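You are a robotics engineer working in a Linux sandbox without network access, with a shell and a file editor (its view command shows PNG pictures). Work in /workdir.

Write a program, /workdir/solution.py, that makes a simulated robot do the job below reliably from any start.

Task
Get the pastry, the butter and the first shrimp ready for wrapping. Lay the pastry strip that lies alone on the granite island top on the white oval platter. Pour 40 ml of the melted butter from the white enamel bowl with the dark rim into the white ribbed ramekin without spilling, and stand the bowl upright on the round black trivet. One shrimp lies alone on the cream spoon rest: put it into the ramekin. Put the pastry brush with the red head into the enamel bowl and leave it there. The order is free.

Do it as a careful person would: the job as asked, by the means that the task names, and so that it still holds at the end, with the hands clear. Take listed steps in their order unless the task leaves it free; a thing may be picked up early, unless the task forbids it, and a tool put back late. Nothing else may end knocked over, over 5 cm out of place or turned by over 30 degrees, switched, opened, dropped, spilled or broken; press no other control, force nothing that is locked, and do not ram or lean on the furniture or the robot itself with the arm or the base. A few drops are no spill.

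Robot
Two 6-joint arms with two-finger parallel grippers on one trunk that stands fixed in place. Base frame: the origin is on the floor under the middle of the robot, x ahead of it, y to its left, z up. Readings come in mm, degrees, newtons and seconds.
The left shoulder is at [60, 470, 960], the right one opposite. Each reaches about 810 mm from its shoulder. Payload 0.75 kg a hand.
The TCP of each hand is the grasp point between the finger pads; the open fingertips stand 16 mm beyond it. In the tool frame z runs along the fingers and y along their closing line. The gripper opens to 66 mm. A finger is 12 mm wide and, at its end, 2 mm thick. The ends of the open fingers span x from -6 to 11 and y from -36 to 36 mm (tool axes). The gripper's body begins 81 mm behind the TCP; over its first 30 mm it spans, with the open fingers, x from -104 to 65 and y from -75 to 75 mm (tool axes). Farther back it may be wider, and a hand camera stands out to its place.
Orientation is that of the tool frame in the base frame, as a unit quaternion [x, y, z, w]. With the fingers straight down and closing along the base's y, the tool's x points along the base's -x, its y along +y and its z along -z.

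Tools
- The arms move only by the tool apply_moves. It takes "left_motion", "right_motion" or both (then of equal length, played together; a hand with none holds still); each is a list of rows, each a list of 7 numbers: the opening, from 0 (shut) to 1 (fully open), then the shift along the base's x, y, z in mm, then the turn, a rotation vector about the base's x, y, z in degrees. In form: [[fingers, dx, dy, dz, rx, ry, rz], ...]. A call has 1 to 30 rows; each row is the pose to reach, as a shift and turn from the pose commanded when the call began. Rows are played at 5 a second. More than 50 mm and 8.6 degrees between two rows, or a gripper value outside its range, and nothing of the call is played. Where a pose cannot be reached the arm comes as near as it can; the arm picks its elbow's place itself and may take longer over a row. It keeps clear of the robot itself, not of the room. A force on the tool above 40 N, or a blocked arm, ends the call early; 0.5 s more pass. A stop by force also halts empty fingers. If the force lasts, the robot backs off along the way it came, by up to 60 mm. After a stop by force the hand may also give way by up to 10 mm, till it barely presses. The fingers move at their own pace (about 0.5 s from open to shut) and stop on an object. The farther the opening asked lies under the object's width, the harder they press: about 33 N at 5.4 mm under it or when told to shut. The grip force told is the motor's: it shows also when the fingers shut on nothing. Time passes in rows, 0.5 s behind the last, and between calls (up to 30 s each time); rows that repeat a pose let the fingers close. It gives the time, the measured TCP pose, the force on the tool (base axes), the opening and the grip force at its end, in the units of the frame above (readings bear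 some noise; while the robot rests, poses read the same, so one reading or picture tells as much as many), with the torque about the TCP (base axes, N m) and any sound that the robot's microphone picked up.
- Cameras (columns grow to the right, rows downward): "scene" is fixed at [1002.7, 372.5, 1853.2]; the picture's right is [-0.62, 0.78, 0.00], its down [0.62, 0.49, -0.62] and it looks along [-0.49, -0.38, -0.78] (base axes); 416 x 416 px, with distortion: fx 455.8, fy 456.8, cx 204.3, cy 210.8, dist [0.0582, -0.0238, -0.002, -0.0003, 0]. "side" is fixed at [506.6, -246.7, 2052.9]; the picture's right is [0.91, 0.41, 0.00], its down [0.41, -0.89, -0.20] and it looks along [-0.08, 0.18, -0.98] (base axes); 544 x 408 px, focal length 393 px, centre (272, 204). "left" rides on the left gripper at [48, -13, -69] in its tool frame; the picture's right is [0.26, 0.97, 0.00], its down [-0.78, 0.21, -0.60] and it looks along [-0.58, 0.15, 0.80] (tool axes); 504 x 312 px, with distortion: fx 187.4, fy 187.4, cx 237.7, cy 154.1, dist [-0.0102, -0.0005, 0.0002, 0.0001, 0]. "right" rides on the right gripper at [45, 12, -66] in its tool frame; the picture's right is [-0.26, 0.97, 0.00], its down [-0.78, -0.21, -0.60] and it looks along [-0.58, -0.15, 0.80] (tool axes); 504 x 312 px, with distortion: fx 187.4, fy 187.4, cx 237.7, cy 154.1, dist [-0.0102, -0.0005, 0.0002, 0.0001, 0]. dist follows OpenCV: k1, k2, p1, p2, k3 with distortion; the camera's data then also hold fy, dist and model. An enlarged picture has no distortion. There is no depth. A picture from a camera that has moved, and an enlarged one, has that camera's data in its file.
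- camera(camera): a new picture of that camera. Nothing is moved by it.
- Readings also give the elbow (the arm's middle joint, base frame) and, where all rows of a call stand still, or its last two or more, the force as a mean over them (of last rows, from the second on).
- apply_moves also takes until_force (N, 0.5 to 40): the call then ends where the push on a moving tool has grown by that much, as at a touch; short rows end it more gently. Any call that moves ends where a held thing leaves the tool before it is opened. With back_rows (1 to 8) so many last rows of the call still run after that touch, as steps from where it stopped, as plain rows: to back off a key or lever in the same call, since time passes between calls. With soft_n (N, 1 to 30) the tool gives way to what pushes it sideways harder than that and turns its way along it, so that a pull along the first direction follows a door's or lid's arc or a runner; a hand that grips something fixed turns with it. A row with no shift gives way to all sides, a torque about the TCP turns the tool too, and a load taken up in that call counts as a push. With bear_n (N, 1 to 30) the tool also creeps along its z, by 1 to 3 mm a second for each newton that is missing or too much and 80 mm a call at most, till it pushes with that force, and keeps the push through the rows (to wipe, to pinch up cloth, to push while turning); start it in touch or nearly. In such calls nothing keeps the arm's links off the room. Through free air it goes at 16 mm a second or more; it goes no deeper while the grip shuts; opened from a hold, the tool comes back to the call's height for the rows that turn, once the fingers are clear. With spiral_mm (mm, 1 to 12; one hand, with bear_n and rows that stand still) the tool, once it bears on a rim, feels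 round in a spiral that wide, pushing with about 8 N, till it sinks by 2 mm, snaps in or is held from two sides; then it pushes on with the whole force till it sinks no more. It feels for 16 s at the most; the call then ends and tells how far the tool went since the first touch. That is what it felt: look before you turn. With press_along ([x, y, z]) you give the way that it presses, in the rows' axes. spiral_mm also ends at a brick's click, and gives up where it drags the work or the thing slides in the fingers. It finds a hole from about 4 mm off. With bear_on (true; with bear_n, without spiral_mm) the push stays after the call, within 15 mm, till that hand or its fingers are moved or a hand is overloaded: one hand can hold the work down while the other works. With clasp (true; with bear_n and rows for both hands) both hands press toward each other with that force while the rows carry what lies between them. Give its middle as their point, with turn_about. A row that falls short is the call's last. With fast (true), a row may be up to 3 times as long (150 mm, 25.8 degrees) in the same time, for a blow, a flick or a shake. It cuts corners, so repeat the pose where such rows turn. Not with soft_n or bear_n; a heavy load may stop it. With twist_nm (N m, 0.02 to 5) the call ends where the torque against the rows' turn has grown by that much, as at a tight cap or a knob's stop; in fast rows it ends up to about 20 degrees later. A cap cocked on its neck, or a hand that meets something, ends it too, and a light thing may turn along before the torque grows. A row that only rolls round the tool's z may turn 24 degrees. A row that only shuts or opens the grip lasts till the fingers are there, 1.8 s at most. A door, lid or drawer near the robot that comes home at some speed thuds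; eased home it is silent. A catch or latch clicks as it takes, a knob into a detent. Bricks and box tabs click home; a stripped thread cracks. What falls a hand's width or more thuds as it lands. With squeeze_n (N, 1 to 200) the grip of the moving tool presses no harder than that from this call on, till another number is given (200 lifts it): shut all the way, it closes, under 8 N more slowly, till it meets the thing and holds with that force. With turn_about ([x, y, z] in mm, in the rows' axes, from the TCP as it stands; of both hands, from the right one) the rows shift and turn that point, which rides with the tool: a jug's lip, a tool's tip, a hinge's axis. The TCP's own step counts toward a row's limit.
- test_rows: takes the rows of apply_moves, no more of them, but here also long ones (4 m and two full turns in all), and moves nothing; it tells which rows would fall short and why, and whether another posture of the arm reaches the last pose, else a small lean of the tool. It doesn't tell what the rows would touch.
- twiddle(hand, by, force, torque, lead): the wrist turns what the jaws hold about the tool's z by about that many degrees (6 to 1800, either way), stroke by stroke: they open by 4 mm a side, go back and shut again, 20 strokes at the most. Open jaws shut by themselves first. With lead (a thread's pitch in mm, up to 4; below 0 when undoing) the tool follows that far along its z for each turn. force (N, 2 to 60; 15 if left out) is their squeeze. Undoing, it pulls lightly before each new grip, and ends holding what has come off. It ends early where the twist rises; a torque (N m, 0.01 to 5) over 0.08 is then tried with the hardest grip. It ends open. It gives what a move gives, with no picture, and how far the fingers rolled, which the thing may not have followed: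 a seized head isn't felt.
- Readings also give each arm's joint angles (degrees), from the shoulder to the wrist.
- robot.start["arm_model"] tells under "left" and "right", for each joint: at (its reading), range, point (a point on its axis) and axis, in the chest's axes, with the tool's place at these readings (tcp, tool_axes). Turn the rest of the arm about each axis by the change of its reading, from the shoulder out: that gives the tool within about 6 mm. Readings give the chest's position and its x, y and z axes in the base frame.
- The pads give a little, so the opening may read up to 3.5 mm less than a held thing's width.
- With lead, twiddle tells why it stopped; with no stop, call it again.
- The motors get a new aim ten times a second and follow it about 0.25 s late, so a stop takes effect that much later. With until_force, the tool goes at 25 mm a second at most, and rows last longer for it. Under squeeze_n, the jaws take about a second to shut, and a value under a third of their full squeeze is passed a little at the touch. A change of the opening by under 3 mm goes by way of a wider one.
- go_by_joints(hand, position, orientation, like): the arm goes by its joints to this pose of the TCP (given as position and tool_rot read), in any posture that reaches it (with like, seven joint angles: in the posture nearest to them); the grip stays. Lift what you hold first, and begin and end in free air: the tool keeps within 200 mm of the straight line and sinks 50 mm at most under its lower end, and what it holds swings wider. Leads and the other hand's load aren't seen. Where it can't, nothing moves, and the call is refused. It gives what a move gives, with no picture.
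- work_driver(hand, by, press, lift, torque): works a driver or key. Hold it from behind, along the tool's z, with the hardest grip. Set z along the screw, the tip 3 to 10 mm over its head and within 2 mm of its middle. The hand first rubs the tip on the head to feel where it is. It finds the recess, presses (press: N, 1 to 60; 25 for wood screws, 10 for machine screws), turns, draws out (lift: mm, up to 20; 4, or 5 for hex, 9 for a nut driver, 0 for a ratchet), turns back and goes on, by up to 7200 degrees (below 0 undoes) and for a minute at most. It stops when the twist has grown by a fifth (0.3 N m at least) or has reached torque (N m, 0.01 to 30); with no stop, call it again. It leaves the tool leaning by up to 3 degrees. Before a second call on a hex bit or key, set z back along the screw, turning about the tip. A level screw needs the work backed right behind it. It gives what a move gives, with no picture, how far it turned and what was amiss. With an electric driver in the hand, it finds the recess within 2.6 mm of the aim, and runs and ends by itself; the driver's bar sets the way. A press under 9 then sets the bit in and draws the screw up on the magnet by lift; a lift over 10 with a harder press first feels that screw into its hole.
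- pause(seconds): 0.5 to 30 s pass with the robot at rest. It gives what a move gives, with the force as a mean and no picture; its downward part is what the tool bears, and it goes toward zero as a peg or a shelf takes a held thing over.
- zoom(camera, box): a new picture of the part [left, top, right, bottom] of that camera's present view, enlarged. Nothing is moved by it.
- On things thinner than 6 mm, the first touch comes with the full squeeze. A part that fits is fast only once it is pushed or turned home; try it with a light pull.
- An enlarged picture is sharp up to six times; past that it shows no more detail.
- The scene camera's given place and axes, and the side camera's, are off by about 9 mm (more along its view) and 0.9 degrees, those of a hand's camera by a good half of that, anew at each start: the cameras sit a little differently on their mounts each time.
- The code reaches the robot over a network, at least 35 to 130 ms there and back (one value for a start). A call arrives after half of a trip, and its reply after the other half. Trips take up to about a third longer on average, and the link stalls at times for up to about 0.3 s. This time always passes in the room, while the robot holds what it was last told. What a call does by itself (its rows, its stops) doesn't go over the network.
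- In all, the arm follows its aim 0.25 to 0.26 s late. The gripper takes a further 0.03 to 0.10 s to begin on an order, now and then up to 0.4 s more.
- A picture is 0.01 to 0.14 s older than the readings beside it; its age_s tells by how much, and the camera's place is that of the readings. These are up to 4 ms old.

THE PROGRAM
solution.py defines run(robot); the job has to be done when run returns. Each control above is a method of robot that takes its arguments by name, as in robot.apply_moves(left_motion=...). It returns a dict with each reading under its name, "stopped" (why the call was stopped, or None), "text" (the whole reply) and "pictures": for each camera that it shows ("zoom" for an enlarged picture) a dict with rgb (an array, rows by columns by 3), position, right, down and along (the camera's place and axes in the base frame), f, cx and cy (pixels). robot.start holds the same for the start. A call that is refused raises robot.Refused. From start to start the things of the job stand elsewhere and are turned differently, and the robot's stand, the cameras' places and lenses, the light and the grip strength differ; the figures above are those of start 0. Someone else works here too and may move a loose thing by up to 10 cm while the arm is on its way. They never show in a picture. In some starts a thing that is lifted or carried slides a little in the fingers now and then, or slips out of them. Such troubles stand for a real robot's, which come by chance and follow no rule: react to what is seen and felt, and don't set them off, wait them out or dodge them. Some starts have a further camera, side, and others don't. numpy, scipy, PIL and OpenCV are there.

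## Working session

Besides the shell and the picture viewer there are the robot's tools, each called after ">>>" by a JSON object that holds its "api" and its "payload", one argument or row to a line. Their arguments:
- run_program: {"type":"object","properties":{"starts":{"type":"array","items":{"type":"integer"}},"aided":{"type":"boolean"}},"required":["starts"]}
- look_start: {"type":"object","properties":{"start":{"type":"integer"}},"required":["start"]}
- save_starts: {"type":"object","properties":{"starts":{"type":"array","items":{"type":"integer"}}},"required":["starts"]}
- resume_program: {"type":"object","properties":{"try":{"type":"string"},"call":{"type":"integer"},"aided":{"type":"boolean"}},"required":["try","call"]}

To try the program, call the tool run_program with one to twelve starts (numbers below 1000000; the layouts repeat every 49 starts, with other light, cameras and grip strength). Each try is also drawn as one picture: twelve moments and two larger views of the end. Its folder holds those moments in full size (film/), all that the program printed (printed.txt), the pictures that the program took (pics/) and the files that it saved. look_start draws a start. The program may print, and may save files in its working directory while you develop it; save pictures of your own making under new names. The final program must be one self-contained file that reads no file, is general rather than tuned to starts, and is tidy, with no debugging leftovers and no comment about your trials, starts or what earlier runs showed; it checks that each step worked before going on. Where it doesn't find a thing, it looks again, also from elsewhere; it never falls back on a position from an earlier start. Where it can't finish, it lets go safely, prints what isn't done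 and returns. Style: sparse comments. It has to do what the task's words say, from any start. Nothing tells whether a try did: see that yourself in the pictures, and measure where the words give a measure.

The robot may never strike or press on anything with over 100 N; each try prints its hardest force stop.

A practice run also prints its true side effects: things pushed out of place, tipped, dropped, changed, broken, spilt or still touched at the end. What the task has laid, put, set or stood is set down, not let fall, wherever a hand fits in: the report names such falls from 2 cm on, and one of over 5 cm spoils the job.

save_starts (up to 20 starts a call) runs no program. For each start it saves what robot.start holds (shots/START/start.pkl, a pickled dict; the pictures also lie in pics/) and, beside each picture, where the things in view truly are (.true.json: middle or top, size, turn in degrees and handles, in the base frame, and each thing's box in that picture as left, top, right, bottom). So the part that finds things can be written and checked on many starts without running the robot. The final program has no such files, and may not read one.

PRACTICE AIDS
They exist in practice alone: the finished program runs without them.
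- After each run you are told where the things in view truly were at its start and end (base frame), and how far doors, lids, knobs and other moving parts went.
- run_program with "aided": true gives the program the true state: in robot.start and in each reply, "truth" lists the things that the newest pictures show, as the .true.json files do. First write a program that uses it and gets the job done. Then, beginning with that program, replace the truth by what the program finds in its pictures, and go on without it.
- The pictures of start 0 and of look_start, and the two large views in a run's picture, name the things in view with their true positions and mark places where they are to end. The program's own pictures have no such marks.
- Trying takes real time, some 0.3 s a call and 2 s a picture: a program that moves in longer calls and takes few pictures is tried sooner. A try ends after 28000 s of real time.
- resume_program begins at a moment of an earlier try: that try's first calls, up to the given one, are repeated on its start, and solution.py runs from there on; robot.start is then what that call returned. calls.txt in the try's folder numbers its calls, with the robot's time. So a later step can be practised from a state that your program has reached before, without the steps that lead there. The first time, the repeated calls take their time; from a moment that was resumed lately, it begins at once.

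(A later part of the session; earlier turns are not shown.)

>>> {"api": "run_program", "payload": {
  "starts": [1002,1003,1006,1007,1008,1009,1011,1012,1013,1014,1015,1016],
  "aided": false
}}

```text
start 1002: the program ran to its end; ended at 688 s after 573 calls; force stops 0; side effects: none; picture: runs/019_start1002/film.png
truly, at the start (base frame, mm): kataifi pastry strip middle [528.0, 51.0, 919.0]; serving platter middle [560.0, 200.0, 928.0], turned -90.0 degrees; white enamel bowl middle [613.0, -199.0, 953.0], turned -178.0 degrees; ramekin middle [550.0, -50.0, 937.0], turned -90.0 degrees; trivet middle [381.0, -179.0, 923.0], turned 93.0 degrees; peeled shrimp middle [634.0, -17.0, 932.0]; pastry brush middle [623.0, -451.0, 920.0], turned 55.0 degrees
truly, at the end (base frame, mm): kataifi pastry strip middle [568.0, 197.0, 926.0]; serving platter middle [560.0, 200.0, 928.0], turned -90.0 degrees; white enamel bowl middle [380.0, -181.0, 971.0], turned 177.0 degrees; ramekin middle [558.0, -52.0, 937.0], turned -87.0 degrees; trivet middle [381.0, -179.0, 923.0], turned 93.0 degrees; peeled shrimp middle [565.0, -49.0, 930.0]; pastry brush middle [393.0, -125.0, 1001.0], turned -102.0 degrees; lemon middle [690.0, -710.0, 942.0], turned -60.0 degrees
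t 687.5 calls 573 fails [] ml 39.2

start 1003: the program ran to its end; ended at 793 s after 667 calls; force stops 0; side effects: none; picture: runs/019_start1003/film.png
truly, at the start (base frame, mm): kataifi pastry strip middle [528.0, 101.0, 919.0]; serving platter middle [560.0, 250.0, 928.0], turned -90.0 degrees; white enamel bowl middle [540.0, -150.0, 953.0], turned -90.0 degrees; ramekin middle [550.0, 0.0, 937.0], turned -90.0 degrees; trivet middle [386.0, -44.0, 923.0], turned -78.0 degrees; peeled shrimp middle [634.0, 33.0, 932.0]; pastry brush middle [599.0, -349.0, 920.0], turned -160.0 degrees
truly, at the end (base frame, mm): kataifi pastry strip middle [565.0, 249.0, 926.0]; serving platter middle [560.0, 250.0, 928.0], turned -90.0 degrees; white enamel bowl middle [388.0, -45.0, 971.0], turned -101.0 degrees; ramekin middle [551.0, 4.0, 937.0], turned -106.0 degrees; trivet middle [386.0, -44.0, 923.0], turned -78.0 degrees; peeled shrimp middle [564.0, 10.0, 930.0]; pastry brush middle [392.0, 8.0, 1000.0], turned -100.0 degrees; lemon middle [690.0, -660.0, 942.0], turned -60.0 degrees
t 793.0 calls 667 fails ['361 take: the fingers missed the shrimp'] ml 40.1

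start 1006: the program ran to its end; ended at 742 s after 601 calls; force stops 0; side effects: none; picture: runs/019_start1006/film.png
truly, at the start (base frame, mm): kataifi pastry strip middle [478.0, 101.0, 919.0]; serving platter middle [510.0, 250.0, 928.0], turned -90.0 degrees; white enamel bowl middle [542.0, -151.0, 953.0], turned -6.0 degrees; ramekin middle [500.0, 0.0, 937.0], turned -90.0 degrees; trivet middle [339.0, -134.0, 923.0], turned -171.0 degrees; peeled shrimp middle [584.0, 33.0, 932.0]; pastry brush middle [597.0, -357.0, 920.0], turned 118.0 degrees; cream spoon rest middle [624.0, 32.0, 941.0], turned -90.0 degrees
truly, at the end (base frame, mm): kataifi pastry strip middle [507.0, 247.0, 926.0]; serving platter middle [510.0, 250.0, 928.0], turned -90.0 degrees; white enamel bowl middle [340.0, -132.0, 971.0], turned 6.0 degrees; ramekin middle [504.0, -5.0, 937.0], turned -88.0 degrees; trivet middle [339.0, -134.0, 923.0], turned -171.0 degrees; peeled shrimp middle [515.0, 0.0, 930.0]; pastry brush middle [350.0, -81.0, 999.0], turned -99.0 degrees; lemon middle [640.0, -660.0, 942.0], turned -60.0 degrees; garlic bulb middle [630.0, -760.0, 940.0], turned -90.0 degrees
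t 741.8 calls 601 fails ['504 approach: the brush has moved'] ml 41.1

start 1007: the program ran to its end; ended at 686 s after 647 calls; force stops 0; side effects: none; picture: runs/019_start1007/film.png
truly, at the start (base frame, mm): kataifi pastry strip middle [478.0, 101.0, 919.0]; serving platter middle [510.0, 250.0, 928.0], turned -90.0 degrees; white enamel bowl middle [520.0, -153.0, 953.0], turned 170.0 degrees; ramekin middle [500.0, 0.0, 937.0], turned -90.0 degrees; trivet middle [325.0, -72.0, 923.0], turned -90.0 degrees; peeled shrimp middle [584.0, 33.0, 932.0]; pastry brush middle [535.0, -307.0, 920.0], turned -11.0 degrees; cream spoon rest middle [624.0, 32.0, 941.0], turned -90.0 degrees
truly, at the end (base frame, mm): kataifi pastry strip middle [507.0, 256.0, 927.0]; serving platter middle [510.0, 250.0, 928.0], turned -90.0 degrees; white enamel bowl middle [325.0, -70.0, 971.0], turned 151.0 degrees; ramekin middle [499.0, 1.0, 937.0], turned -90.0 degrees; trivet middle [325.0, -72.0, 923.0], turned -90.0 degrees; peeled shrimp middle [504.0, -4.0, 930.0]; pastry brush middle [325.0, -17.0, 1000.0], turned -91.0 degrees; lemon middle [640.0, -660.0, 942.0], turned -60.0 degrees; garlic bulb middle [630.0, -760.0, 940.0], turned -90.0 degrees
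Not done: pour the butter (the ramekin has moved).
t 686.2 calls 647 fails ['207 measure: the ramekin has moved', '243 measure: the ramekin has moved', '277 measure: the ramekin has moved', '311 measure: the ramekin has moved', '346 measure: the ramekin has moved', '381 measure: the ramekin has moved', '551 approach: the brush has moved'] ml None

start 1008: the program ran to its end; ended at 653 s after 568 calls; force stops 0; side effects: none; picture: runs/019_start1008/film.png
truly, at the start (base frame, mm): kataifi pastry strip middle [528.0, 51.0, 919.0]; serving platter middle [560.0, 200.0, 928.0], turned -90.0 degrees; white enamel bowl middle [627.0, -217.0, 953.0], turned 5.0 degrees; ramekin middle [550.0, -50.0, 937.0], turned -90.0 degrees; trivet middle [379.0, -147.0, 923.0], turned -89.0 degrees; peeled shrimp middle [634.0, -17.0, 932.0]; pastry brush middle [464.0, -418.0, 920.0], turned 168.0 degrees
truly, at the end (base frame, mm): kataifi pastry strip middle [571.0, 197.0, 927.0]; serving platter middle [560.0, 200.0, 928.0], turned -90.0 degrees; white enamel bowl middle [378.0, -148.0, 971.0], turned 15.0 degrees; ramekin middle [555.0, -46.0, 937.0], turned -101.0 degrees; trivet middle [379.0, -146.0, 923.0], turned -89.0 degrees; peeled shrimp middle [558.0, -39.0, 930.0]; pastry brush middle [399.0, -96.0, 1001.0], turned -110.0 degrees; lemon middle [690.0, -710.0, 942.0], turned -60.0 degrees
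t 653.0 calls 568 fails [] ml 40.1

start 1009: the program ran to its end; ended at 644 s after 529 calls; force stops 0; side effects: none; picture: runs/019_start1009/film.png
truly, at the start (base frame, mm): kataifi pastry strip middle [478.0, 51.0, 919.0]; serving platter middle [510.0, 200.0, 928.0], turned -90.0 degrees; white enamel bowl middle [490.0, -200.0, 953.0], turned -90.0 degrees; ramekin middle [500.0, -50.0, 937.0], turned -90.0 degrees; trivet middle [325.0, -122.0, 923.0], turned -90.0 degrees; peeled shrimp middle [584.0, -17.0, 932.0]; pastry brush middle [535.0, -375.0, 920.0], turned 37.0 degrees
truly, at the end (base frame, mm): kataifi pastry strip middle [513.0, 194.0, 926.0]; serving platter middle [510.0, 200.0, 928.0], turned -90.0 degrees; white enamel bowl middle [326.0, -120.0, 971.0], turned -90.0 degrees; ramekin middle [492.0, -84.0, 937.0], turned -89.0 degrees; trivet middle [325.0, -122.0, 923.0], turned -90.0 degrees; peeled shrimp middle [491.0, -74.0, 930.0]; pastry brush middle [336.0, -66.0, 1001.0], turned -101.0 degrees; lemon middle [640.0, -710.0, 942.0], turned -60.0 degrees; garlic bulb middle [630.0, -810.0, 940.0], turned -90.0 degrees
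t 644.3 calls 529 fails [] ml 38.7

start 1011: the program ran to its end; ended at 541 s after 470 calls; force stops 0; side effects: none; picture: runs/019_start1011/film.png
truly, at the start (base frame, mm): kataifi pastry strip middle [528.0, 101.0, 919.0]; serving platter middle [560.0, 250.0, 928.0], turned -90.0 degrees; white enamel bowl middle [586.0, -164.0, 953.0], turned 80.0 degrees; ramekin middle [550.0, 0.0, 937.0], turned -90.0 degrees; trivet middle [379.0, -65.0, 923.0], turned 92.0 degrees; peeled shrimp middle [634.0, 33.0, 932.0]; pastry brush middle [523.0, -394.0, 920.0], turned -108.0 degrees
truly, at the end (base frame, mm): kataifi pastry strip middle [570.0, 247.0, 926.0]; serving platter middle [560.0, 250.0, 928.0], turned -90.0 degrees; white enamel bowl middle [385.0, -60.0, 971.0], turned 80.0 degrees; ramekin middle [549.0, 3.0, 937.0], turned -88.0 degrees; trivet middle [379.0, -64.0, 923.0], turned 92.0 degrees; peeled shrimp middle [557.0, 0.0, 934.0]; pastry brush middle [414.0, -11.0, 1002.0], turned -120.0 degrees; lemon middle [690.0, -660.0, 942.0], turned -60.0 degrees
t 541.1 calls 470 fails [] ml 40.1

start 1012: the program ran to its end; ended at 648 s after 552 calls; force stops 0; side effects: none; picture: runs/019_start1012/film.png
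truly, at the start (base frame, mm): kataifi pastry strip middle [478.0, 51.0, 919.0]; serving platter middle [510.0, 200.0, 928.0], turned -90.0 degrees; white enamel bowl middle [490.0, -200.0, 953.0], turned -90.0 degrees; ramekin middle [500.0, -50.0, 937.0], turned -90.0 degrees; trivet middle [336.0, -114.0, 923.0], turned 7.0 degrees; peeled shrimp middle [584.0, -17.0, 932.0]; pastry brush middle [362.0, -387.0, 920.0], turned -130.0 degrees; cream spoon rest middle [624.0, -18.0, 941.0], turned -90.0 degrees
truly, at the end (base frame, mm): kataifi pastry strip middle [303.0, 577.0, 917.0]; serving platter middle [510.0, 200.0, 928.0], turned -90.0 degrees; white enamel bowl middle [341.0, -111.0, 971.0], turned -77.0 degrees; ramekin middle [488.0, -79.0, 937.0], turned -94.0 degrees; trivet middle [336.0, -114.0, 923.0], turned 7.0 degrees; peeled shrimp middle [492.0, -66.0, 930.0]; pastry brush middle [356.0, -57.0, 1001.0], turned -98.0 degrees; lemon middle [640.0, -710.0, 942.0], turned -60.0 degrees; garlic bulb middle [630.0, -810.0, 940.0], turned -90.0 degrees
t 647.9 calls 552 fails ['140 approach: the pastry has moved'] ml 37.3

start 1013: the program ran to its end; ended at 726 s after 621 calls; force stops 0; side effects: none; picture: runs/019_start1013/film.png
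truly, at the start (base frame, mm): kataifi pastry strip middle [578.0, 51.0, 919.0]; serving platter middle [610.0, 200.0, 928.0], turned -90.0 degrees; white enamel bowl middle [649.0, -233.0, 953.0], turned 53.0 degrees; ramekin middle [600.0, -50.0, 937.0], turned -90.0 degrees; trivet middle [434.0, -114.0, 923.0], turned -176.0 degrees; peeled shrimp middle [684.0, -17.0, 932.0]; pastry brush middle [507.0, -444.0, 920.0], turned 27.0 degrees
truly, at the end (base frame, mm): kataifi pastry strip middle [602.0, 191.0, 927.0]; serving platter middle [610.0, 200.0, 928.0], turned -90.0 degrees; white enamel bowl middle [439.0, -113.0, 971.0], turned 59.0 degrees; ramekin middle [602.0, -49.0, 937.0], turned -110.0 degrees; trivet middle [434.0, -114.0, 923.0], turned -176.0 degrees; peeled shrimp middle [614.0, -49.0, 930.0]; pastry brush middle [456.0, -63.0, 1000.0], turned -112.0 degrees
t 725.5 calls 621 fails ['521 approach: the brush has moved'] ml 41.1

start 1014: the program ran to its end; ended at 645 s after 550 calls; force stops 0; side effects: none; picture: runs/019_start1014/film.png
truly, at the start (base frame, mm): kataifi pastry strip middle [528.0, 51.0, 919.0]; serving platter middle [560.0, 200.0, 928.0], turned -90.0 degrees; white enamel bowl middle [583.0, -216.0, 953.0], turned -89.0 degrees; ramekin middle [550.0, -50.0, 937.0], turned -90.0 degrees; trivet middle [378.0, -231.0, 923.0], turned 91.0 degrees; peeled shrimp middle [634.0, -17.0, 932.0]; pastry brush middle [480.0, -390.0, 920.0], turned 177.0 degrees
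truly, at the end (base frame, mm): kataifi pastry strip middle [564.0, 197.0, 927.0]; serving platter middle [560.0, 200.0, 928.0], turned -90.0 degrees; white enamel bowl middle [379.0, -230.0, 971.0], turned -110.0 degrees; ramekin middle [550.0, -47.0, 937.0], turned -80.0 degrees; trivet middle [378.0, -231.0, 923.0], turned 91.0 degrees; peeled shrimp middle [560.0, -52.0, 930.0]; pastry brush middle [385.0, -174.0, 1002.0], turned -100.0 degrees; lemon middle [690.0, -710.0, 942.0], turned -60.0 degrees
t 644.8 calls 550 fails [] ml 41.6

start 1015: the program ran to its end; ended at 814 s after 651 calls; force stops 3, the hardest at 40 N; side effects: none; picture: runs/019_start1015/film.png
truly, at the start (base frame, mm): kataifi pastry strip middle [578.0, 51.0, 919.0]; serving platter middle [610.0, 200.0, 928.0], turned -90.0 degrees; white enamel bowl middle [590.0, -200.0, 953.0], turned -90.0 degrees; ramekin middle [600.0, -50.0, 937.0], turned -90.0 degrees; trivet middle [425.0, -122.0, 923.0], turned -90.0 degrees; peeled shrimp middle [684.0, -17.0, 932.0]; pastry brush middle [558.0, -349.0, 920.0], turned 0.0 degrees
truly, at the end (base frame, mm): kataifi pastry strip middle [591.0, 197.0, 927.0]; serving platter middle [610.0, 200.0, 928.0], turned -90.0 degrees; white enamel bowl middle [427.0, -120.0, 971.0], turned -102.0 degrees; ramekin middle [607.0, -43.0, 937.0], turned -105.0 degrees; trivet middle [425.0, -122.0, 923.0], turned -90.0 degrees; peeled shrimp middle [624.0, -37.0, 930.0]; pastry brush middle [444.0, -70.0, 1000.0], turned -109.0 degrees
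t 813.6 calls 651 fails ['382 approach: stopped in row 3 (right hand): the force on the to', '386 recover: stopped in row 3 (right hand): the force on the to', '462 approach: stopped in row 12 (right hand): the force on the t'] ml 39.7

start 1016: the program ran to its end; ended at 620 s after 520 calls; force stops 0; side effects: none; picture: runs/019_start1016/film.png
truly, at the start (base frame, mm): kataifi pastry strip middle [478.0, 51.0, 919.0]; serving platter middle [510.0, 200.0, 928.0], turned -90.0 degrees; white enamel bowl middle [534.0, -193.0, 953.0], turned 4.0 degrees; ramekin middle [500.0, -50.0, 937.0], turned -90.0 degrees; trivet middle [325.0, -122.0, 923.0], turned -90.0 degrees; peeled shrimp middle [584.0, -17.0, 932.0]; pastry brush middle [409.0, -334.0, 920.0], turned -13.0 degrees; cream spoon rest middle [624.0, -18.0, 941.0], turned -90.0 degrees
truly, at the end (base frame, mm): kataifi pastry strip middle [514.0, 202.0, 926.0]; serving platter middle [510.0, 200.0, 928.0], turned -90.0 degrees; white enamel bowl middle [328.0, -119.0, 971.0], turned 11.0 degrees; ramekin middle [483.0, -80.0, 937.0], turned -88.0 degrees; trivet middle [325.0, -122.0, 923.0], turned -90.0 degrees; peeled shrimp middle [488.0, -69.0, 930.0]; pastry brush middle [331.0, -65.0, 1000.0], turned -90.0 degrees; lemon middle [640.0, -710.0, 942.0], turned -60.0 degrees; garlic bulb middle [630.0, -810.0, 940.0], turned -90.0 degrees
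t 620.1 calls 520 fails [] ml 42.5
```

```bash
cd /workdir; cut -c1-230 runs/019_start1012/dev.txt | head -70
```

```text
[ 31  22.5]  fit({..} views:le,ri,le,ri,le,ri,le,ri,le,ri,le,ri,le,ri) -> {..} {'left': 7, 'right': 7} 11s
[ 35  37.1]  find_board(<<run_path>.View object at 0x7fbb96b30470> [5.  0.2 0.3]) -> <[ 684. -272.  914.] x0 z0/0>  
[ 36  37.1]  find_board(<<run_path>.View object at 0x7fbb96b30470> [4.9 0.2 0.3]) -> <[ 684. -408.  914.] x0 z0/0>  
[ 46  37.1]  search(bowl views:sc,sc,sc,sc,si,si,si,si,le,ri,le,ri,le,ri,le,ri,le,ri,le,ri,le,ri,le,ri) -> ((<[ 491.7 -195.9  914. ] x0 z0/0>, 0.89))  4s
[ 46  37.1]  search(ramekin views:sc,sc,sc,sc,si,si,si,si,le,ri,le,ri,le,ri,le,ri,le,ri,le,ri,le,ri,le,ri) -> ((<[500.3 -46.1 914. ] x0 z0/0>, 0.94))  4s
[ 46  37.1]  search(rest views:sc,sc,sc,sc,si,si,si,si,le,ri,le,ri,le,ri,le,ri,le,ri,le,ri,le,ri,le,ri) -> ((<[589.  -13.6 914. ] x1 z0/0>, 0.73), (<[322.4 280.9 914. ] x-22 z0/0>, 0.32))  22s
[ 46  37.1]  search(platter views:sc,sc,sc,sc,si,si,si,si,le,ri,le,ri,le,ri,le,ri,le,ri,le,ri,le,ri,le,ri) -> ((<[508.3 203.7 914. ] x90 z0/0>, 0.91))  7s
[ 46  37.1]  search(trivet views:sc,sc,sc,sc,si,si,si,si,le,ri,le,ri,le,ri,le,ri,le,ri,le,ri,le,ri,le,ri) -> ((<[ 336. -111.  914.] x0 z0/0>, 0.60), (<[ 338.5 -111.3  914. ] x0 z0/0>, 0.55))  
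[ 46  37.1]  search(brush views:sc,sc,sc,sc,si,si,si,si,le,ri,le,ri,le,ri,le,ri,le,ri,le,ri,le,ri,le,ri) -> ((<[ 363.3 -385.2  914. ] x-130 z0/0>, 0.92), (<[ 375.6 -370.4  914. ] x-130 z0/0>, 0.65), (<[ 269.5 -497.1  914. ] x50 z0
[ 58  76.1]  point_camera(Plan(-0.7 left <[ 443.4  120.  1088.3] x-139 z158/-80> | None)) -> None  
[ 61  76.1]  inspect_strip() -> pts2448@[471.9  49.7 918.6]  
[ 63  80.0]  point_camera(Plan(-0.1 left <[ 477.9  222.7 1071.1] x-136 z170/-23> | None)) -> None  
[ 66  80.0]  inspect(platter) -> <[508.7 203.8 914. ] x90 z0/0> (0.88, 1.00)  
[ 66  80.0]  pastry_laid() -> False  
[ 66  80.0]  > lay_pastry()
[ 66  80.0]    > take(strip Plan(-4.6 left <[394.3  61.2 935.4] x171 z177/-9> | <[467.8  50.1 918. ] x-9 z0/0>) 12.00)
[ 67  82.7]      set_fingers(left 60) -> None <[ 479.8  224.2 1071.7] x-136 z170/-21> w60.1 q[-32.  20.  62.   3.  88. -74.] e[ 0.1 -0.3 -0.7 -0.1  0.1  0.1] F[-18.6, 11.1, -10.4] 
[ 69  88.5]      point_camera(Plan(-1.2 right <[ 378.2 -124.3 1174.9] x172 z143/95> | None)) -> None  
[ 74  91.0]      stays(ramekin views:sc,ri,le,si) -> True (0.96, 1.00) shift 0.0 
[ 74  91.0]      stays(platter views:sc,ri,le,si) -> True (0.73, 0.74) shift 0.0 
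[ 74  91.0]      stays(trivet views:sc,ri,le,si) -> True (0.57, 1.00) shift 0.0 
[ 74  91.0]      strip_stays(views:sc,ri,le,si) -> True  
[ 82  97.6]      stays(ramekin views:sc,ri,le,si) -> True (0.96, 1.00) shift 0.0 
[ 82  97.6]      stays(platter views:sc,ri,le,si) -> True (0.64, 0.65) shift 0.0 
[ 82  97.6]      stays(trivet views:sc,ri,le,si) -> True (0.63, 0.96) shift 0.0 
[ 82  97.6]      strip_stays(views:sc,ri,le,si) -> True  
[ 82  97.6]      approach(left <[394.3  61.2 935.4] x171 z177/-9>) -> None err [ 0.4 -0.7 -0.8] <[395.   60.  959.7] x172 z174/-28> w60.1 q[-52.  33.  62.   3.  79. -43.] e[-0.1 -2.7 -0.4  0.1  0.2 -0.4] F[14.4, -17.0, 2.0] 
[ 91 106.5]      lower(left 923.45) -> 931.68 <[394.2  60.4 931.7] x172 z177/-5> w60.1 q[-52.  36.  62.   3.  79. -43.] e[-0.  -1.5 -0.4  0.2  0.2 -0.3] F[1.1, -1.4, -1.7] 
[ 92 108.8]      set_fingers(left 3 200) -> None <[393.9  59.9 932.5] x172 z177/-9> w3.7 q[-52.  36.  62.   3.  79. -43.] e[-0.  -1.4 -0.4  0.3  0.2 -0.3] F[9.8, -12.7, 4.2] 
[ 92 108.8]    < take -> left  
[ 97 120.2]    stays(platter views:sc,ri,si) -> True (0.84, 1.00) shift 0.0 
[108 139.3]    lower(left 940.45) -> 941.11 <[506.3 278.9 941.1] x90 z177/-90> w3.3 q[-23.  26.  75.  -2.  76.  69.] e[ 0.1 -1.2 -0.7 -0.1  0.3  0.1] F[-2.2, -0.1, -0.8] 
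[109 140.7]    set_fingers(left 40) -> None <[506.8 278.9 941.2] x90 z177/-89> w40.3 q[-23.  26.  75.  -2.  76.  69.] e[ 0.1 -1.2 -0.7 -0.1  0.4  0.1] F[5.0, -3.1, 1.4] 
[122 149.8]  point_camera(Plan(-0.2 left <[ 456.7  161.7 1102. ] x64 z158/5> | None)) -> None  
[126 149.8]  inspect_strip() -> pts4050@[469.4 192.9 924.5]  
[128 153.8]  point_camera(Plan(-0.1 left <[ 480.5  202.7 1072.9] x77 z164/-3> | None)) -> None  
[132 153.8]  inspect(platter) -> <[508.4 203.3 914. ] x90 z0/0> (0.83, 1.00)  
[132 153.8]  pastry_laid() -> False  
[132 153.8]  > lay_pastry()
[132 153.8]    > take(strip Plan(-4.6 left <[368.1 107.2 935.4] x-148 z177/32> | <[430.8 147.1 918. ] x32 z0/0>) 12.00)
[133 156.7]      set_fingers(left 60) -> None <[ 482.1  202.1 1072.2] x77 z164/-4> w60.1 q[-36.  19.  63.   9.  83.  68.] e[-0.  -2.5 -0.  -0.   0.2 -0.1] F[13.4, -10.5, 3.7] 
[135 161.3]      point_camera(Plan(-0.8 right <[ 294.9  -29.8 1096.9] x100 z134/68> | None)) -> None  
[140 166.1]      stays(platter views:sc,ri,le,si) -> True (0.72, 1.00) shift 0.0 
[140 166.1]      strip_stays(views:sc,ri,le,si) -> False  
[140 166.1]      FAILED in approach the pastry has moved
[140 166.1]  > recover()
[156 180.5]    stays(bowl views:sc,sc,sc,sc,si,si,si,si,le,ri) -> True (0.90, 1.00) shift 0.0 
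[156 180.5]    stays(ramekin views:sc,sc,sc,sc,si,si,si,si,le,ri) -> True (0.98, 1.00) shift 0.0 
[156 180.5]    stays(rest views:sc,sc,sc,sc,si,si,si,si,le,ri) -> True (0.86, 1.00) shift 0.0 
[156 180.5]    stays(platter views:sc,sc,sc,sc,si,si,si,si,le,ri) -> True (0.88, 1.00) shift 0.0 
[156 180.5]    stays(trivet views:sc,sc,sc,sc,si,si,si,si,le,ri) -> True (0.59, 1.00) shift 0.0 
[156 180.5]    stays(brush views:sc,sc,sc,sc,si,si,si,si,le,ri) -> True (0.91, 1.00) shift 0.0 
[158 186.4]  point_camera(Plan(-0.3 left <[ 472.1  254.4 1099.8] x178 z164/-102> | None)) -> None  
[161 186.4]  inspect_strip() -> pts1841@[476.8 221.4 924.6]  
[163 189.9]  point_camera(Plan(-0.1 left <[ 503.8  254.6 1066.2] x-167 z164/-87> | None)) -> None  
[166 189.9]  inspect(platter) -> <[508.9 203.5 914. ] x90 z0/0> (0.91, 1.00)  
[166 189.9]  pastry_laid() -> True  
[166 189.9]  > pour_butter()
[168 195.6]    point_camera(Plan(-0.4 right <[ 393.7 -161.5 1052.7] x168 z151/147> | None)) -> None  
[171 195.6]    inspect(trivet) -> <[ 336.8 -111.   914. ] x0 z0/0> (0.58, 1.00)  
[173 200.2]    point_camera(Plan(-0.4 right <[ 468.2 -102.2 1059.4] x124 z158/65> | None)) -> None  
[176 200.2]    inspect(ramekin) -> <[500.  -46.3 914. ] x0 z0/0> (0.98, 1.00)  
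[178 204.1]    point_camera(Plan(-0.1 right <[ 458.1 -208.1 1070.1] x121 z170/8> | None)) -> None  
[181 204.1]    inspect(bowl) -> <[ 491.7 -195.9  914. ] x0 z0/0> (0.92, 1.00)  
[181 204.1]    > take(bowl Plan(-1.0 right <[ 491.7 -269.3  974.4] x-6 z152/26> | <[ 491.7 -195.9  914. ] x-90 z0/0>))
[182 206.6]      set_fingers(right 44) -> None <[ 458.2 -208.2 1074.4] x120 z170/8> w44.0 q[35. 18. 64. -5. 90. 93.] e[-0.2 -0.3 -0.4 -0.  -0.3 -0.1] F[-7.1, -3.7, -1.3] 
[185 215.7]      point_camera(Plan(-2.3 left <[ 403.1 -106.3 1102.1] x-109 z122/-67> | None)) -> None  
[190 222.3]      stays(bowl views:sc,ri,le,si) -> True (0.74, 1.00) shift 0.0 
[190 222.3]      stays(brush views:sc,ri,le,si) -> True (0.74, 1.00) shift 0.0 
[198 228.5]      stays(bowl views:sc,ri,le,si) -> True (0.72, 1.00) shift 0.0 
```

```bash
cd /workdir && cut -c1-230 runs/019_start1007/dev.txt | awk '/pour_butter/{f=1} f' | head -40; cat dev/rep.py dev/a15.py
```

```text
[140 165.5]  > pour_butter()
[142 170.1]    point_camera(Plan(-0.1 right <[ 350.4 -144.5 1053.6] x120 z150/120> | None)) -> None  
[145 170.1]    inspect(trivet) -> <[325.4 -74.6 914. ] x0 z0/0> (0.57, 1.00)  
[147 174.1]    point_camera(Plan(-0.3 right <[ 467.2  -69.8 1053. ] x93 z151/72> | None)) -> None  
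[151 174.1]    inspect(ramekin) -> <[500.4  -1.4 914. ] x0 z0/0> (0.96, 1.00)  
[153 178.3]    point_camera(Plan(-0.2 right <[ 494.5 -219.2 1056.9] x57 z151/78> | None)) -> None  
[157 178.3]    inspect(bowl) -> <[ 521.4 -155.4  914. ] x0 z0/0> (0.87, 1.00)  
[157 178.3]    > take(bowl Plan(-1.0 right <[ 521.4 -228.8  974.4] x-6 z152/26> | <[ 521.4 -155.4  914. ] x-90 z0/0>))
[158 180.8]      set_fingers(right 44) -> None <[ 491.7 -219.4 1059.4] x56 z151/78> w44.0 q[ 19.  15.  75.  31.  74. 142.] e[-0.4  0.1 -1.3  0.2  0.5 -0.1] F[-15.9, -3.6, -6.3] 
[160 186.1]      point_camera(Plan(-2.7 left <[ 333.6  -82.1 1164.5] x4 z122/-38> | None)) -> None  
[166 195.7]      stays(bowl views:sc,ri,le,si) -> True (0.82, 1.00) shift 0.0 
[166 195.7]      stays(brush views:sc,ri,le,si) -> True (0.85, 1.00) shift 0.0 
[174 201.5]      stays(bowl views:sc,ri,le,si) -> True (0.83, 1.00) shift 0.0 
[174 201.5]      stays(brush views:sc,ri,le,si) -> True (0.93, 1.00) shift 0.0 
[174 201.5]      approach(right <[ 521.4 -228.8  974.4] x-6 z152/26>) -> None err [-0.5 -0.3 -0.8] <[ 519.7 -229.7  998.5] x-7 z150/26> w44.0 q[  26.   12.   91.    4.   46. -146.] e[ 0.2 -2.6 -0.1 -0.1 -0.4  0.2] F[12.1, 5.8, -2.
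[182 209.3]      lower(right 974.40) -> 974.13 <[ 521.1 -229.   974.1] x-6 z152/26> w44.0 q[  26.   15.   91.    4.   45. -146.] e[ 0.1 -1.3 -0.4  0.2  0.1  0. ] F[1.1, 0.3, -2.6] 
[183 210.7]      set_fingers(right 0 200) -> None <[ 520.4 -227.5  976.2] x-6 z152/26> w5.0 q[  26.   15.   91.    4.   45. -145.] e[-0.1 -1.1 -0.3  0.1 -0.1 -0.5] F[-2.2, -1.2, -0.4] 
[183 210.7]    < take -> right  
[186 218.4]    point_camera(Plan(-0.2 left <[ 433.6   24.2 1057.8] x-12 z151/-33> | None)) -> None  
[189 218.4]    inspect(ramekin) -> <[500.  -0. 914.] x0 z0/0> (0.98, 1.00)  
[192 218.4]    regard(right) -> None (<[ 526.  -159.1  974. ] x-90 z6/-169>, (0.67, 0.79)) now <[ 526.  -159.1  974. ] x-90 z6/-169> held <[-28.5 -53.2  72.1] x84 z152/-31>  
[197 236.5]    point_camera(Plan(-0.6 left <[ 460.3  113.4 1006.1] x-138 z125/-73> | None)) -> None  
[201 236.5]    regard(right) -> None (<[601.5 -55.5 984.9] x-86 z23/149>, (0.58, 0.73)) now <[601.5 -55.5 984.9] x-86 z23/149> held <[-28.7 -55.5  70.7] x80 z151/-28>  
[206 239.1]    regard(right) -> None (<[605.4 -59.  992.8] x-86 z29/150>, (0.53, 0.73)) now <[605.4 -59.  992.8] x-86 z29/150> held <[-29.1 -55.8  71.2] x73 z151/-27>  
[207 239.1]    stays(ramekin views:le) -> False (0.67, 0.91) shift 6.6 
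[207 239.1]    FAILED in measure the ramekin has moved
[208 241.6]  > recover()
[222 250.4]    stays(ramekin views:sc,sc,sc,sc,si,si,si,si,le,ri) -> True (0.63, 0.71) shift 0.0 
[222 250.4]    stays(rest views:sc,sc,sc,sc,si,si,si,si,le,ri) -> True (0.59, 0.64) shift 0.0 
[222 250.4]    stays(platter views:sc,sc,sc,sc,si,si,si,si,le,ri) -> True (0.86, 1.00) shift 0.0 
[222 250.4]    stays(trivet views:sc,sc,sc,sc,si,si,si,si,le,ri) -> True (0.47, 1.00) shift 0.0 
[222 250.4]    stays(brush views:sc,sc,sc,sc,si,si,si,si,le,ri) -> True (0.94, 1.00) shift 0.0 
[222 250.4]  > pour_butter()
[224 257.6]    point_camera(Plan(-2.0 left <[ 433.4   73.4 1116.2] x-78 z151/-57> | None)) -> None  
[227 257.6]    inspect(ramekin) -> <[500.2  -0.5 914. ] x0 z0/0> (0.88, 0.99)  
[230 257.6]    regard(right) -> None (<[602.7 -59.1 999.7] x-93 z26/150>, (0.64, 0.75)) now <[602.7 -59.1 999.7] x-93 z26/150> held <[-29.7 -53.9  72.4] x72 z151/-31>  
[233 264.8]    point_camera(Plan(-0.9 left <[ 460.5  112.9 1006.1] x-138 z125/-73> | None)) -> None  
[237 264.8]    regard(right) -> None (<[601.5 -60.1 992.3] x-98 z24/151>, (0.53, 0.75)) now <[601.5 -60.1 992.3] x-98 z24/151> held <[-29.3 -55.4  71.1] x78 z151/-28>  
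[242 267.4]    regard(right) -> None (<[605.4 -60.4 993.5] x-86 z30/150>, (0.52, 0.73)) now <[605.4 -60.4 993.5] x-86 z30/150> held <[-29.5 -55.9  71. ] x71 z151/-27>  
[243 267.4]    stays(ramekin views:le) -> False (0.69, 0.91) shift 6.2 
exec(open('/workdir/dev/lib.py').read())
from PIL import Image
class Run:
    def __init__(s,name):
        s.dir=f'/workdir/runs/{name}'; s.log=pickle.load(open(s.dir+'/log.pkl','rb')); s.calls=s.log['calls']; s.off=s.log.get('offset',0)
        files=sorted((f for f in glob.glob(s.dir+'/pics/*.png') if not os.path.basename(f).startswith('000_')),key=lambda f:(int(os.path.basename(f).split('_')[0]),f))
        s.meta={v['n']:v for v in s.log['views']}
        ns=[n+1+s.off for n,c in enumerate(s.calls) if c[0] in('camera','zoom') and not isinstance(c[2],str)]
        if len(files)!=len(ns): print('pics',len(files),'calls',len(ns))
        s.file=dict(zip(ns,files))
    def call(s,n): return s.calls[n-1-s.off]
    def reply(s,n): return s.call(n)[2]
    def view(s,n):
        m=s.meta[n]; p=dict(list(s.reply(n)['pictures'].values())[0]); p['rgb']=np.array(Image.open(s.file[n]).convert('RGB'))
        v=View(p,m['name']); v.T,v.q,v.n=m['T'],m['q'],n
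        for h,(T,w,load,held) in m['tools'].items(): v.hide(h,T,w)
        return v
    def views(s,n):
        "the run of pictures that ends at call n"
        ns=[]
        while n in s.meta: ns.insert(0,n); n-=1
        return [s.view(k) for k in ns]
    def places(s,n): return s.meta[max(k for k in s.meta if k<=n)]['places']
    def tools(s,n): return s.meta[max(k for k in s.meta if k<=n)]['tools']
    def loads(s,n): return {l:T@held for T,w,l,held in s.tools(n).values() if l in SHAPES}
    def truth(s,n): 
        out={}
        for c in s.calls[:n-s.off]:
            if not isinstance(c[2],str):
                for t in c[2].get('truth',[]): out[t['name']]=t
        return out
def tile(ims,out,n=4,size=330,labels=None):
    mont([cv2.resize(i,None,fx=size/max(i.shape[:2]),fy=size/max(i.shape[:2]),interpolation=cv2.INTER_AREA) for i in ims],out,n,labels)
def shade(v,pts=(),gam=0.8):
    im=over(v,pts,1.0,gam); im[cv2.morphologyEx(v.hidden,cv2.MORPH_GRADIENT,np.ones((3,3),np.uint8))>0]=(255,128,0); return im
def motions(r):
    "per moving call: n, hand, aims (rows), q before, reply"
    cmd={h:told(r.log['start'],h) for h in HANDS}; prev=r.log['start']; out=[]
    for n,(c,kw,rp) in enumerate(r.calls,1+r.off):
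        if isinstance(rp,str) or 'left_position' not in rp: continue
        if c=='go_by_joints': cmd[kw['hand']]=pose(kw['position'],Rotation.from_quat(kw['orientation']).as_matrix())
        if c=='apply_moves':
            for h in HANDS:
                if h+'_motion' in kw:
                    m=np.array(kw[h+'_motion']); Ts=pose(cmd[h][:3,3]+m[:,1:4],turn(m[:,4:])@cmd[h][:3,:3])
                    out.append(dict(n=n,hand=h,aims=inverse(h,Ts),aim0=inverse(h,cmd[h]),q0=qof(prev,h),q=qof(rp,h),rp=rp,prev=prev,fingers=m[:,0]))
                    cmd[h]=told(rp,h) if rp['stopped'] else Ts[-1]
        prev=rp
    return out
exec(open('/workdir/dev/rep.py').read())
r=Run(sys.argv[1]); ims=[];lab=[]
for n in sorted(r.meta):
    if int(sys.argv[2])<=n<=int(sys.argv[3]): v=r.view(n); ims.append(over(v,[])); lab.append(f'{n} {v.name}')
tile(ims[:int(sys.argv[4]) if len(sys.argv)>4 else 15],'/tmp/a.png',5,330,lab)
```

View /workdir/runs/019_start1012/film.png

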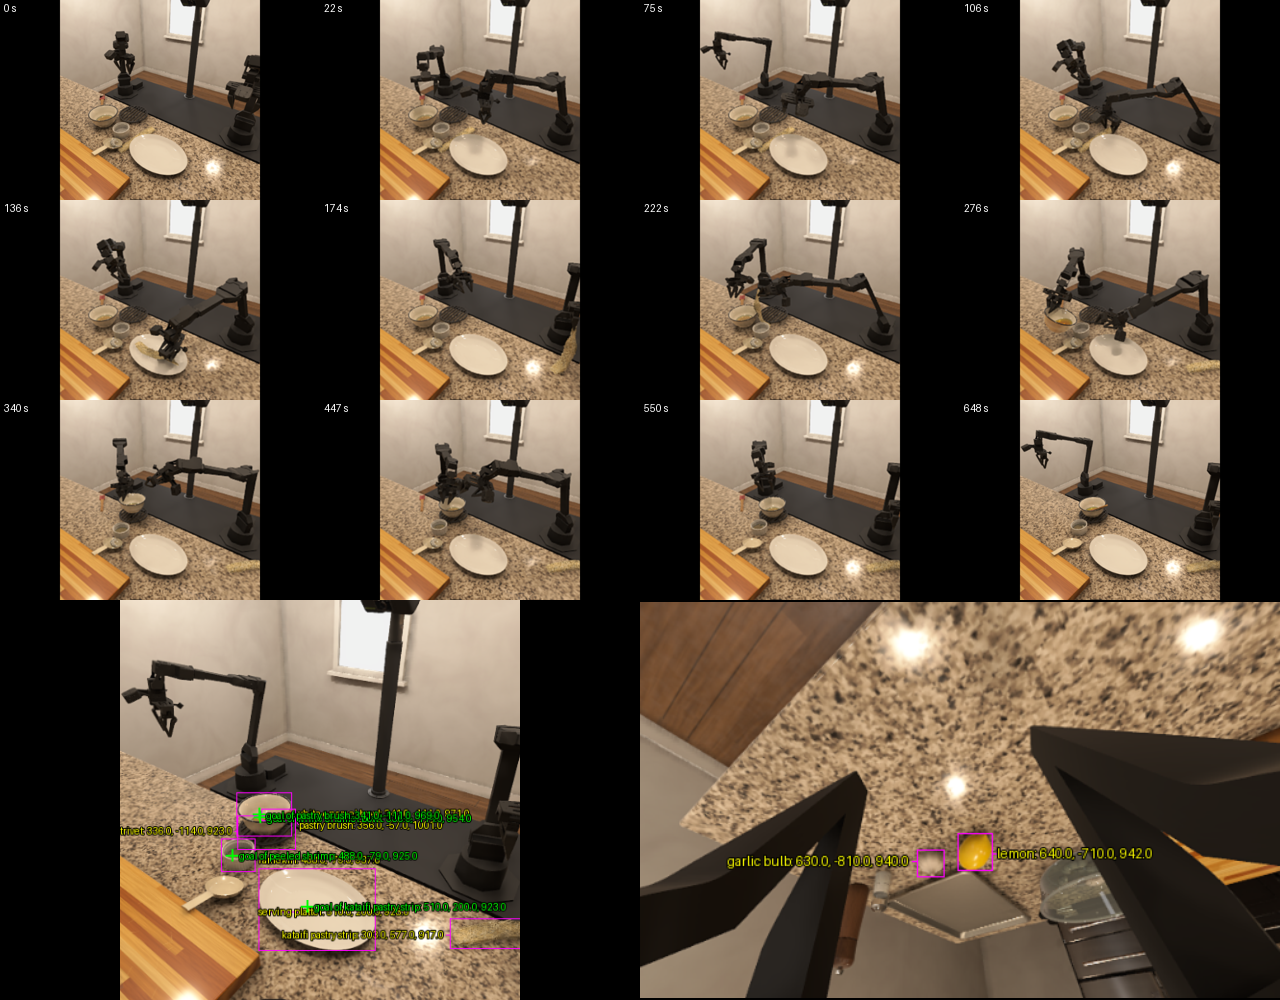

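```bash
cd /workdir/dev && python3 a15.py 019_start1012 109 166 20 && sed -n 1,400p ../runs/019_start1012/calls.txt | sed -n 90,124p | cut -c1-150; cat a29.py
```

```text
90 105.7 s apply_moves
91 106.5 s apply_moves
92 108.8 s apply_moves
93 113.6 s apply_moves
94 120.2 s apply_moves
95 120.3 s zoom
96 120.4 s zoom
97 120.4 s zoom
98 122.8 s apply_moves
99 125.6 s apply_moves
100 128.3 s apply_moves
101 130.7 s apply_moves
102 132.8 s apply_moves
103 134.8 s apply_moves
104 135.7 s apply_moves
105 136.7 s apply_moves
106 137.6 s apply_moves
107 138.6 s apply_moves
108 139.3 s apply_moves
109 140.7 s apply_moves
110 142.7 s apply_moves
111 142.7 s zoom
112 142.8 s zoom
113 142.8 s zoom
114 142.9 s zoom
115 142.9 s zoom
116 143.0 s zoom
117 143.1 s zoom
118 143.1 s zoom
119 143.2 s camera
120 143.2 s camera
121 148.4 s apply_moves
122 149.8 s apply_moves
123 149.8 s zoom
124 149.9 s zoom
exec(open('/workdir/dev/rep.py').read())
for name,a,b in [x.split(':') for x in sys.argv[1:]]:
    r=Run(name); print(name)
    for n in range(int(a),min(int(b),len(r.calls))+1):
        c,kw,rp=r.call(n)
        if isinstance(rp,str) or 'left_position' not in rp: continue
        t=[t for t in rp.get('truth',[]) if 'kataifi pastry strip'==t['name']]
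        print(n,c,len(kw.get('left_motion',[])),rp['t'],rp['left_position'],'w',rp['left_gripper_width'],'f',rp['left_grasp_force'],t[0]['centre'] if t else '',t[0]['corners'] if t else '')
```

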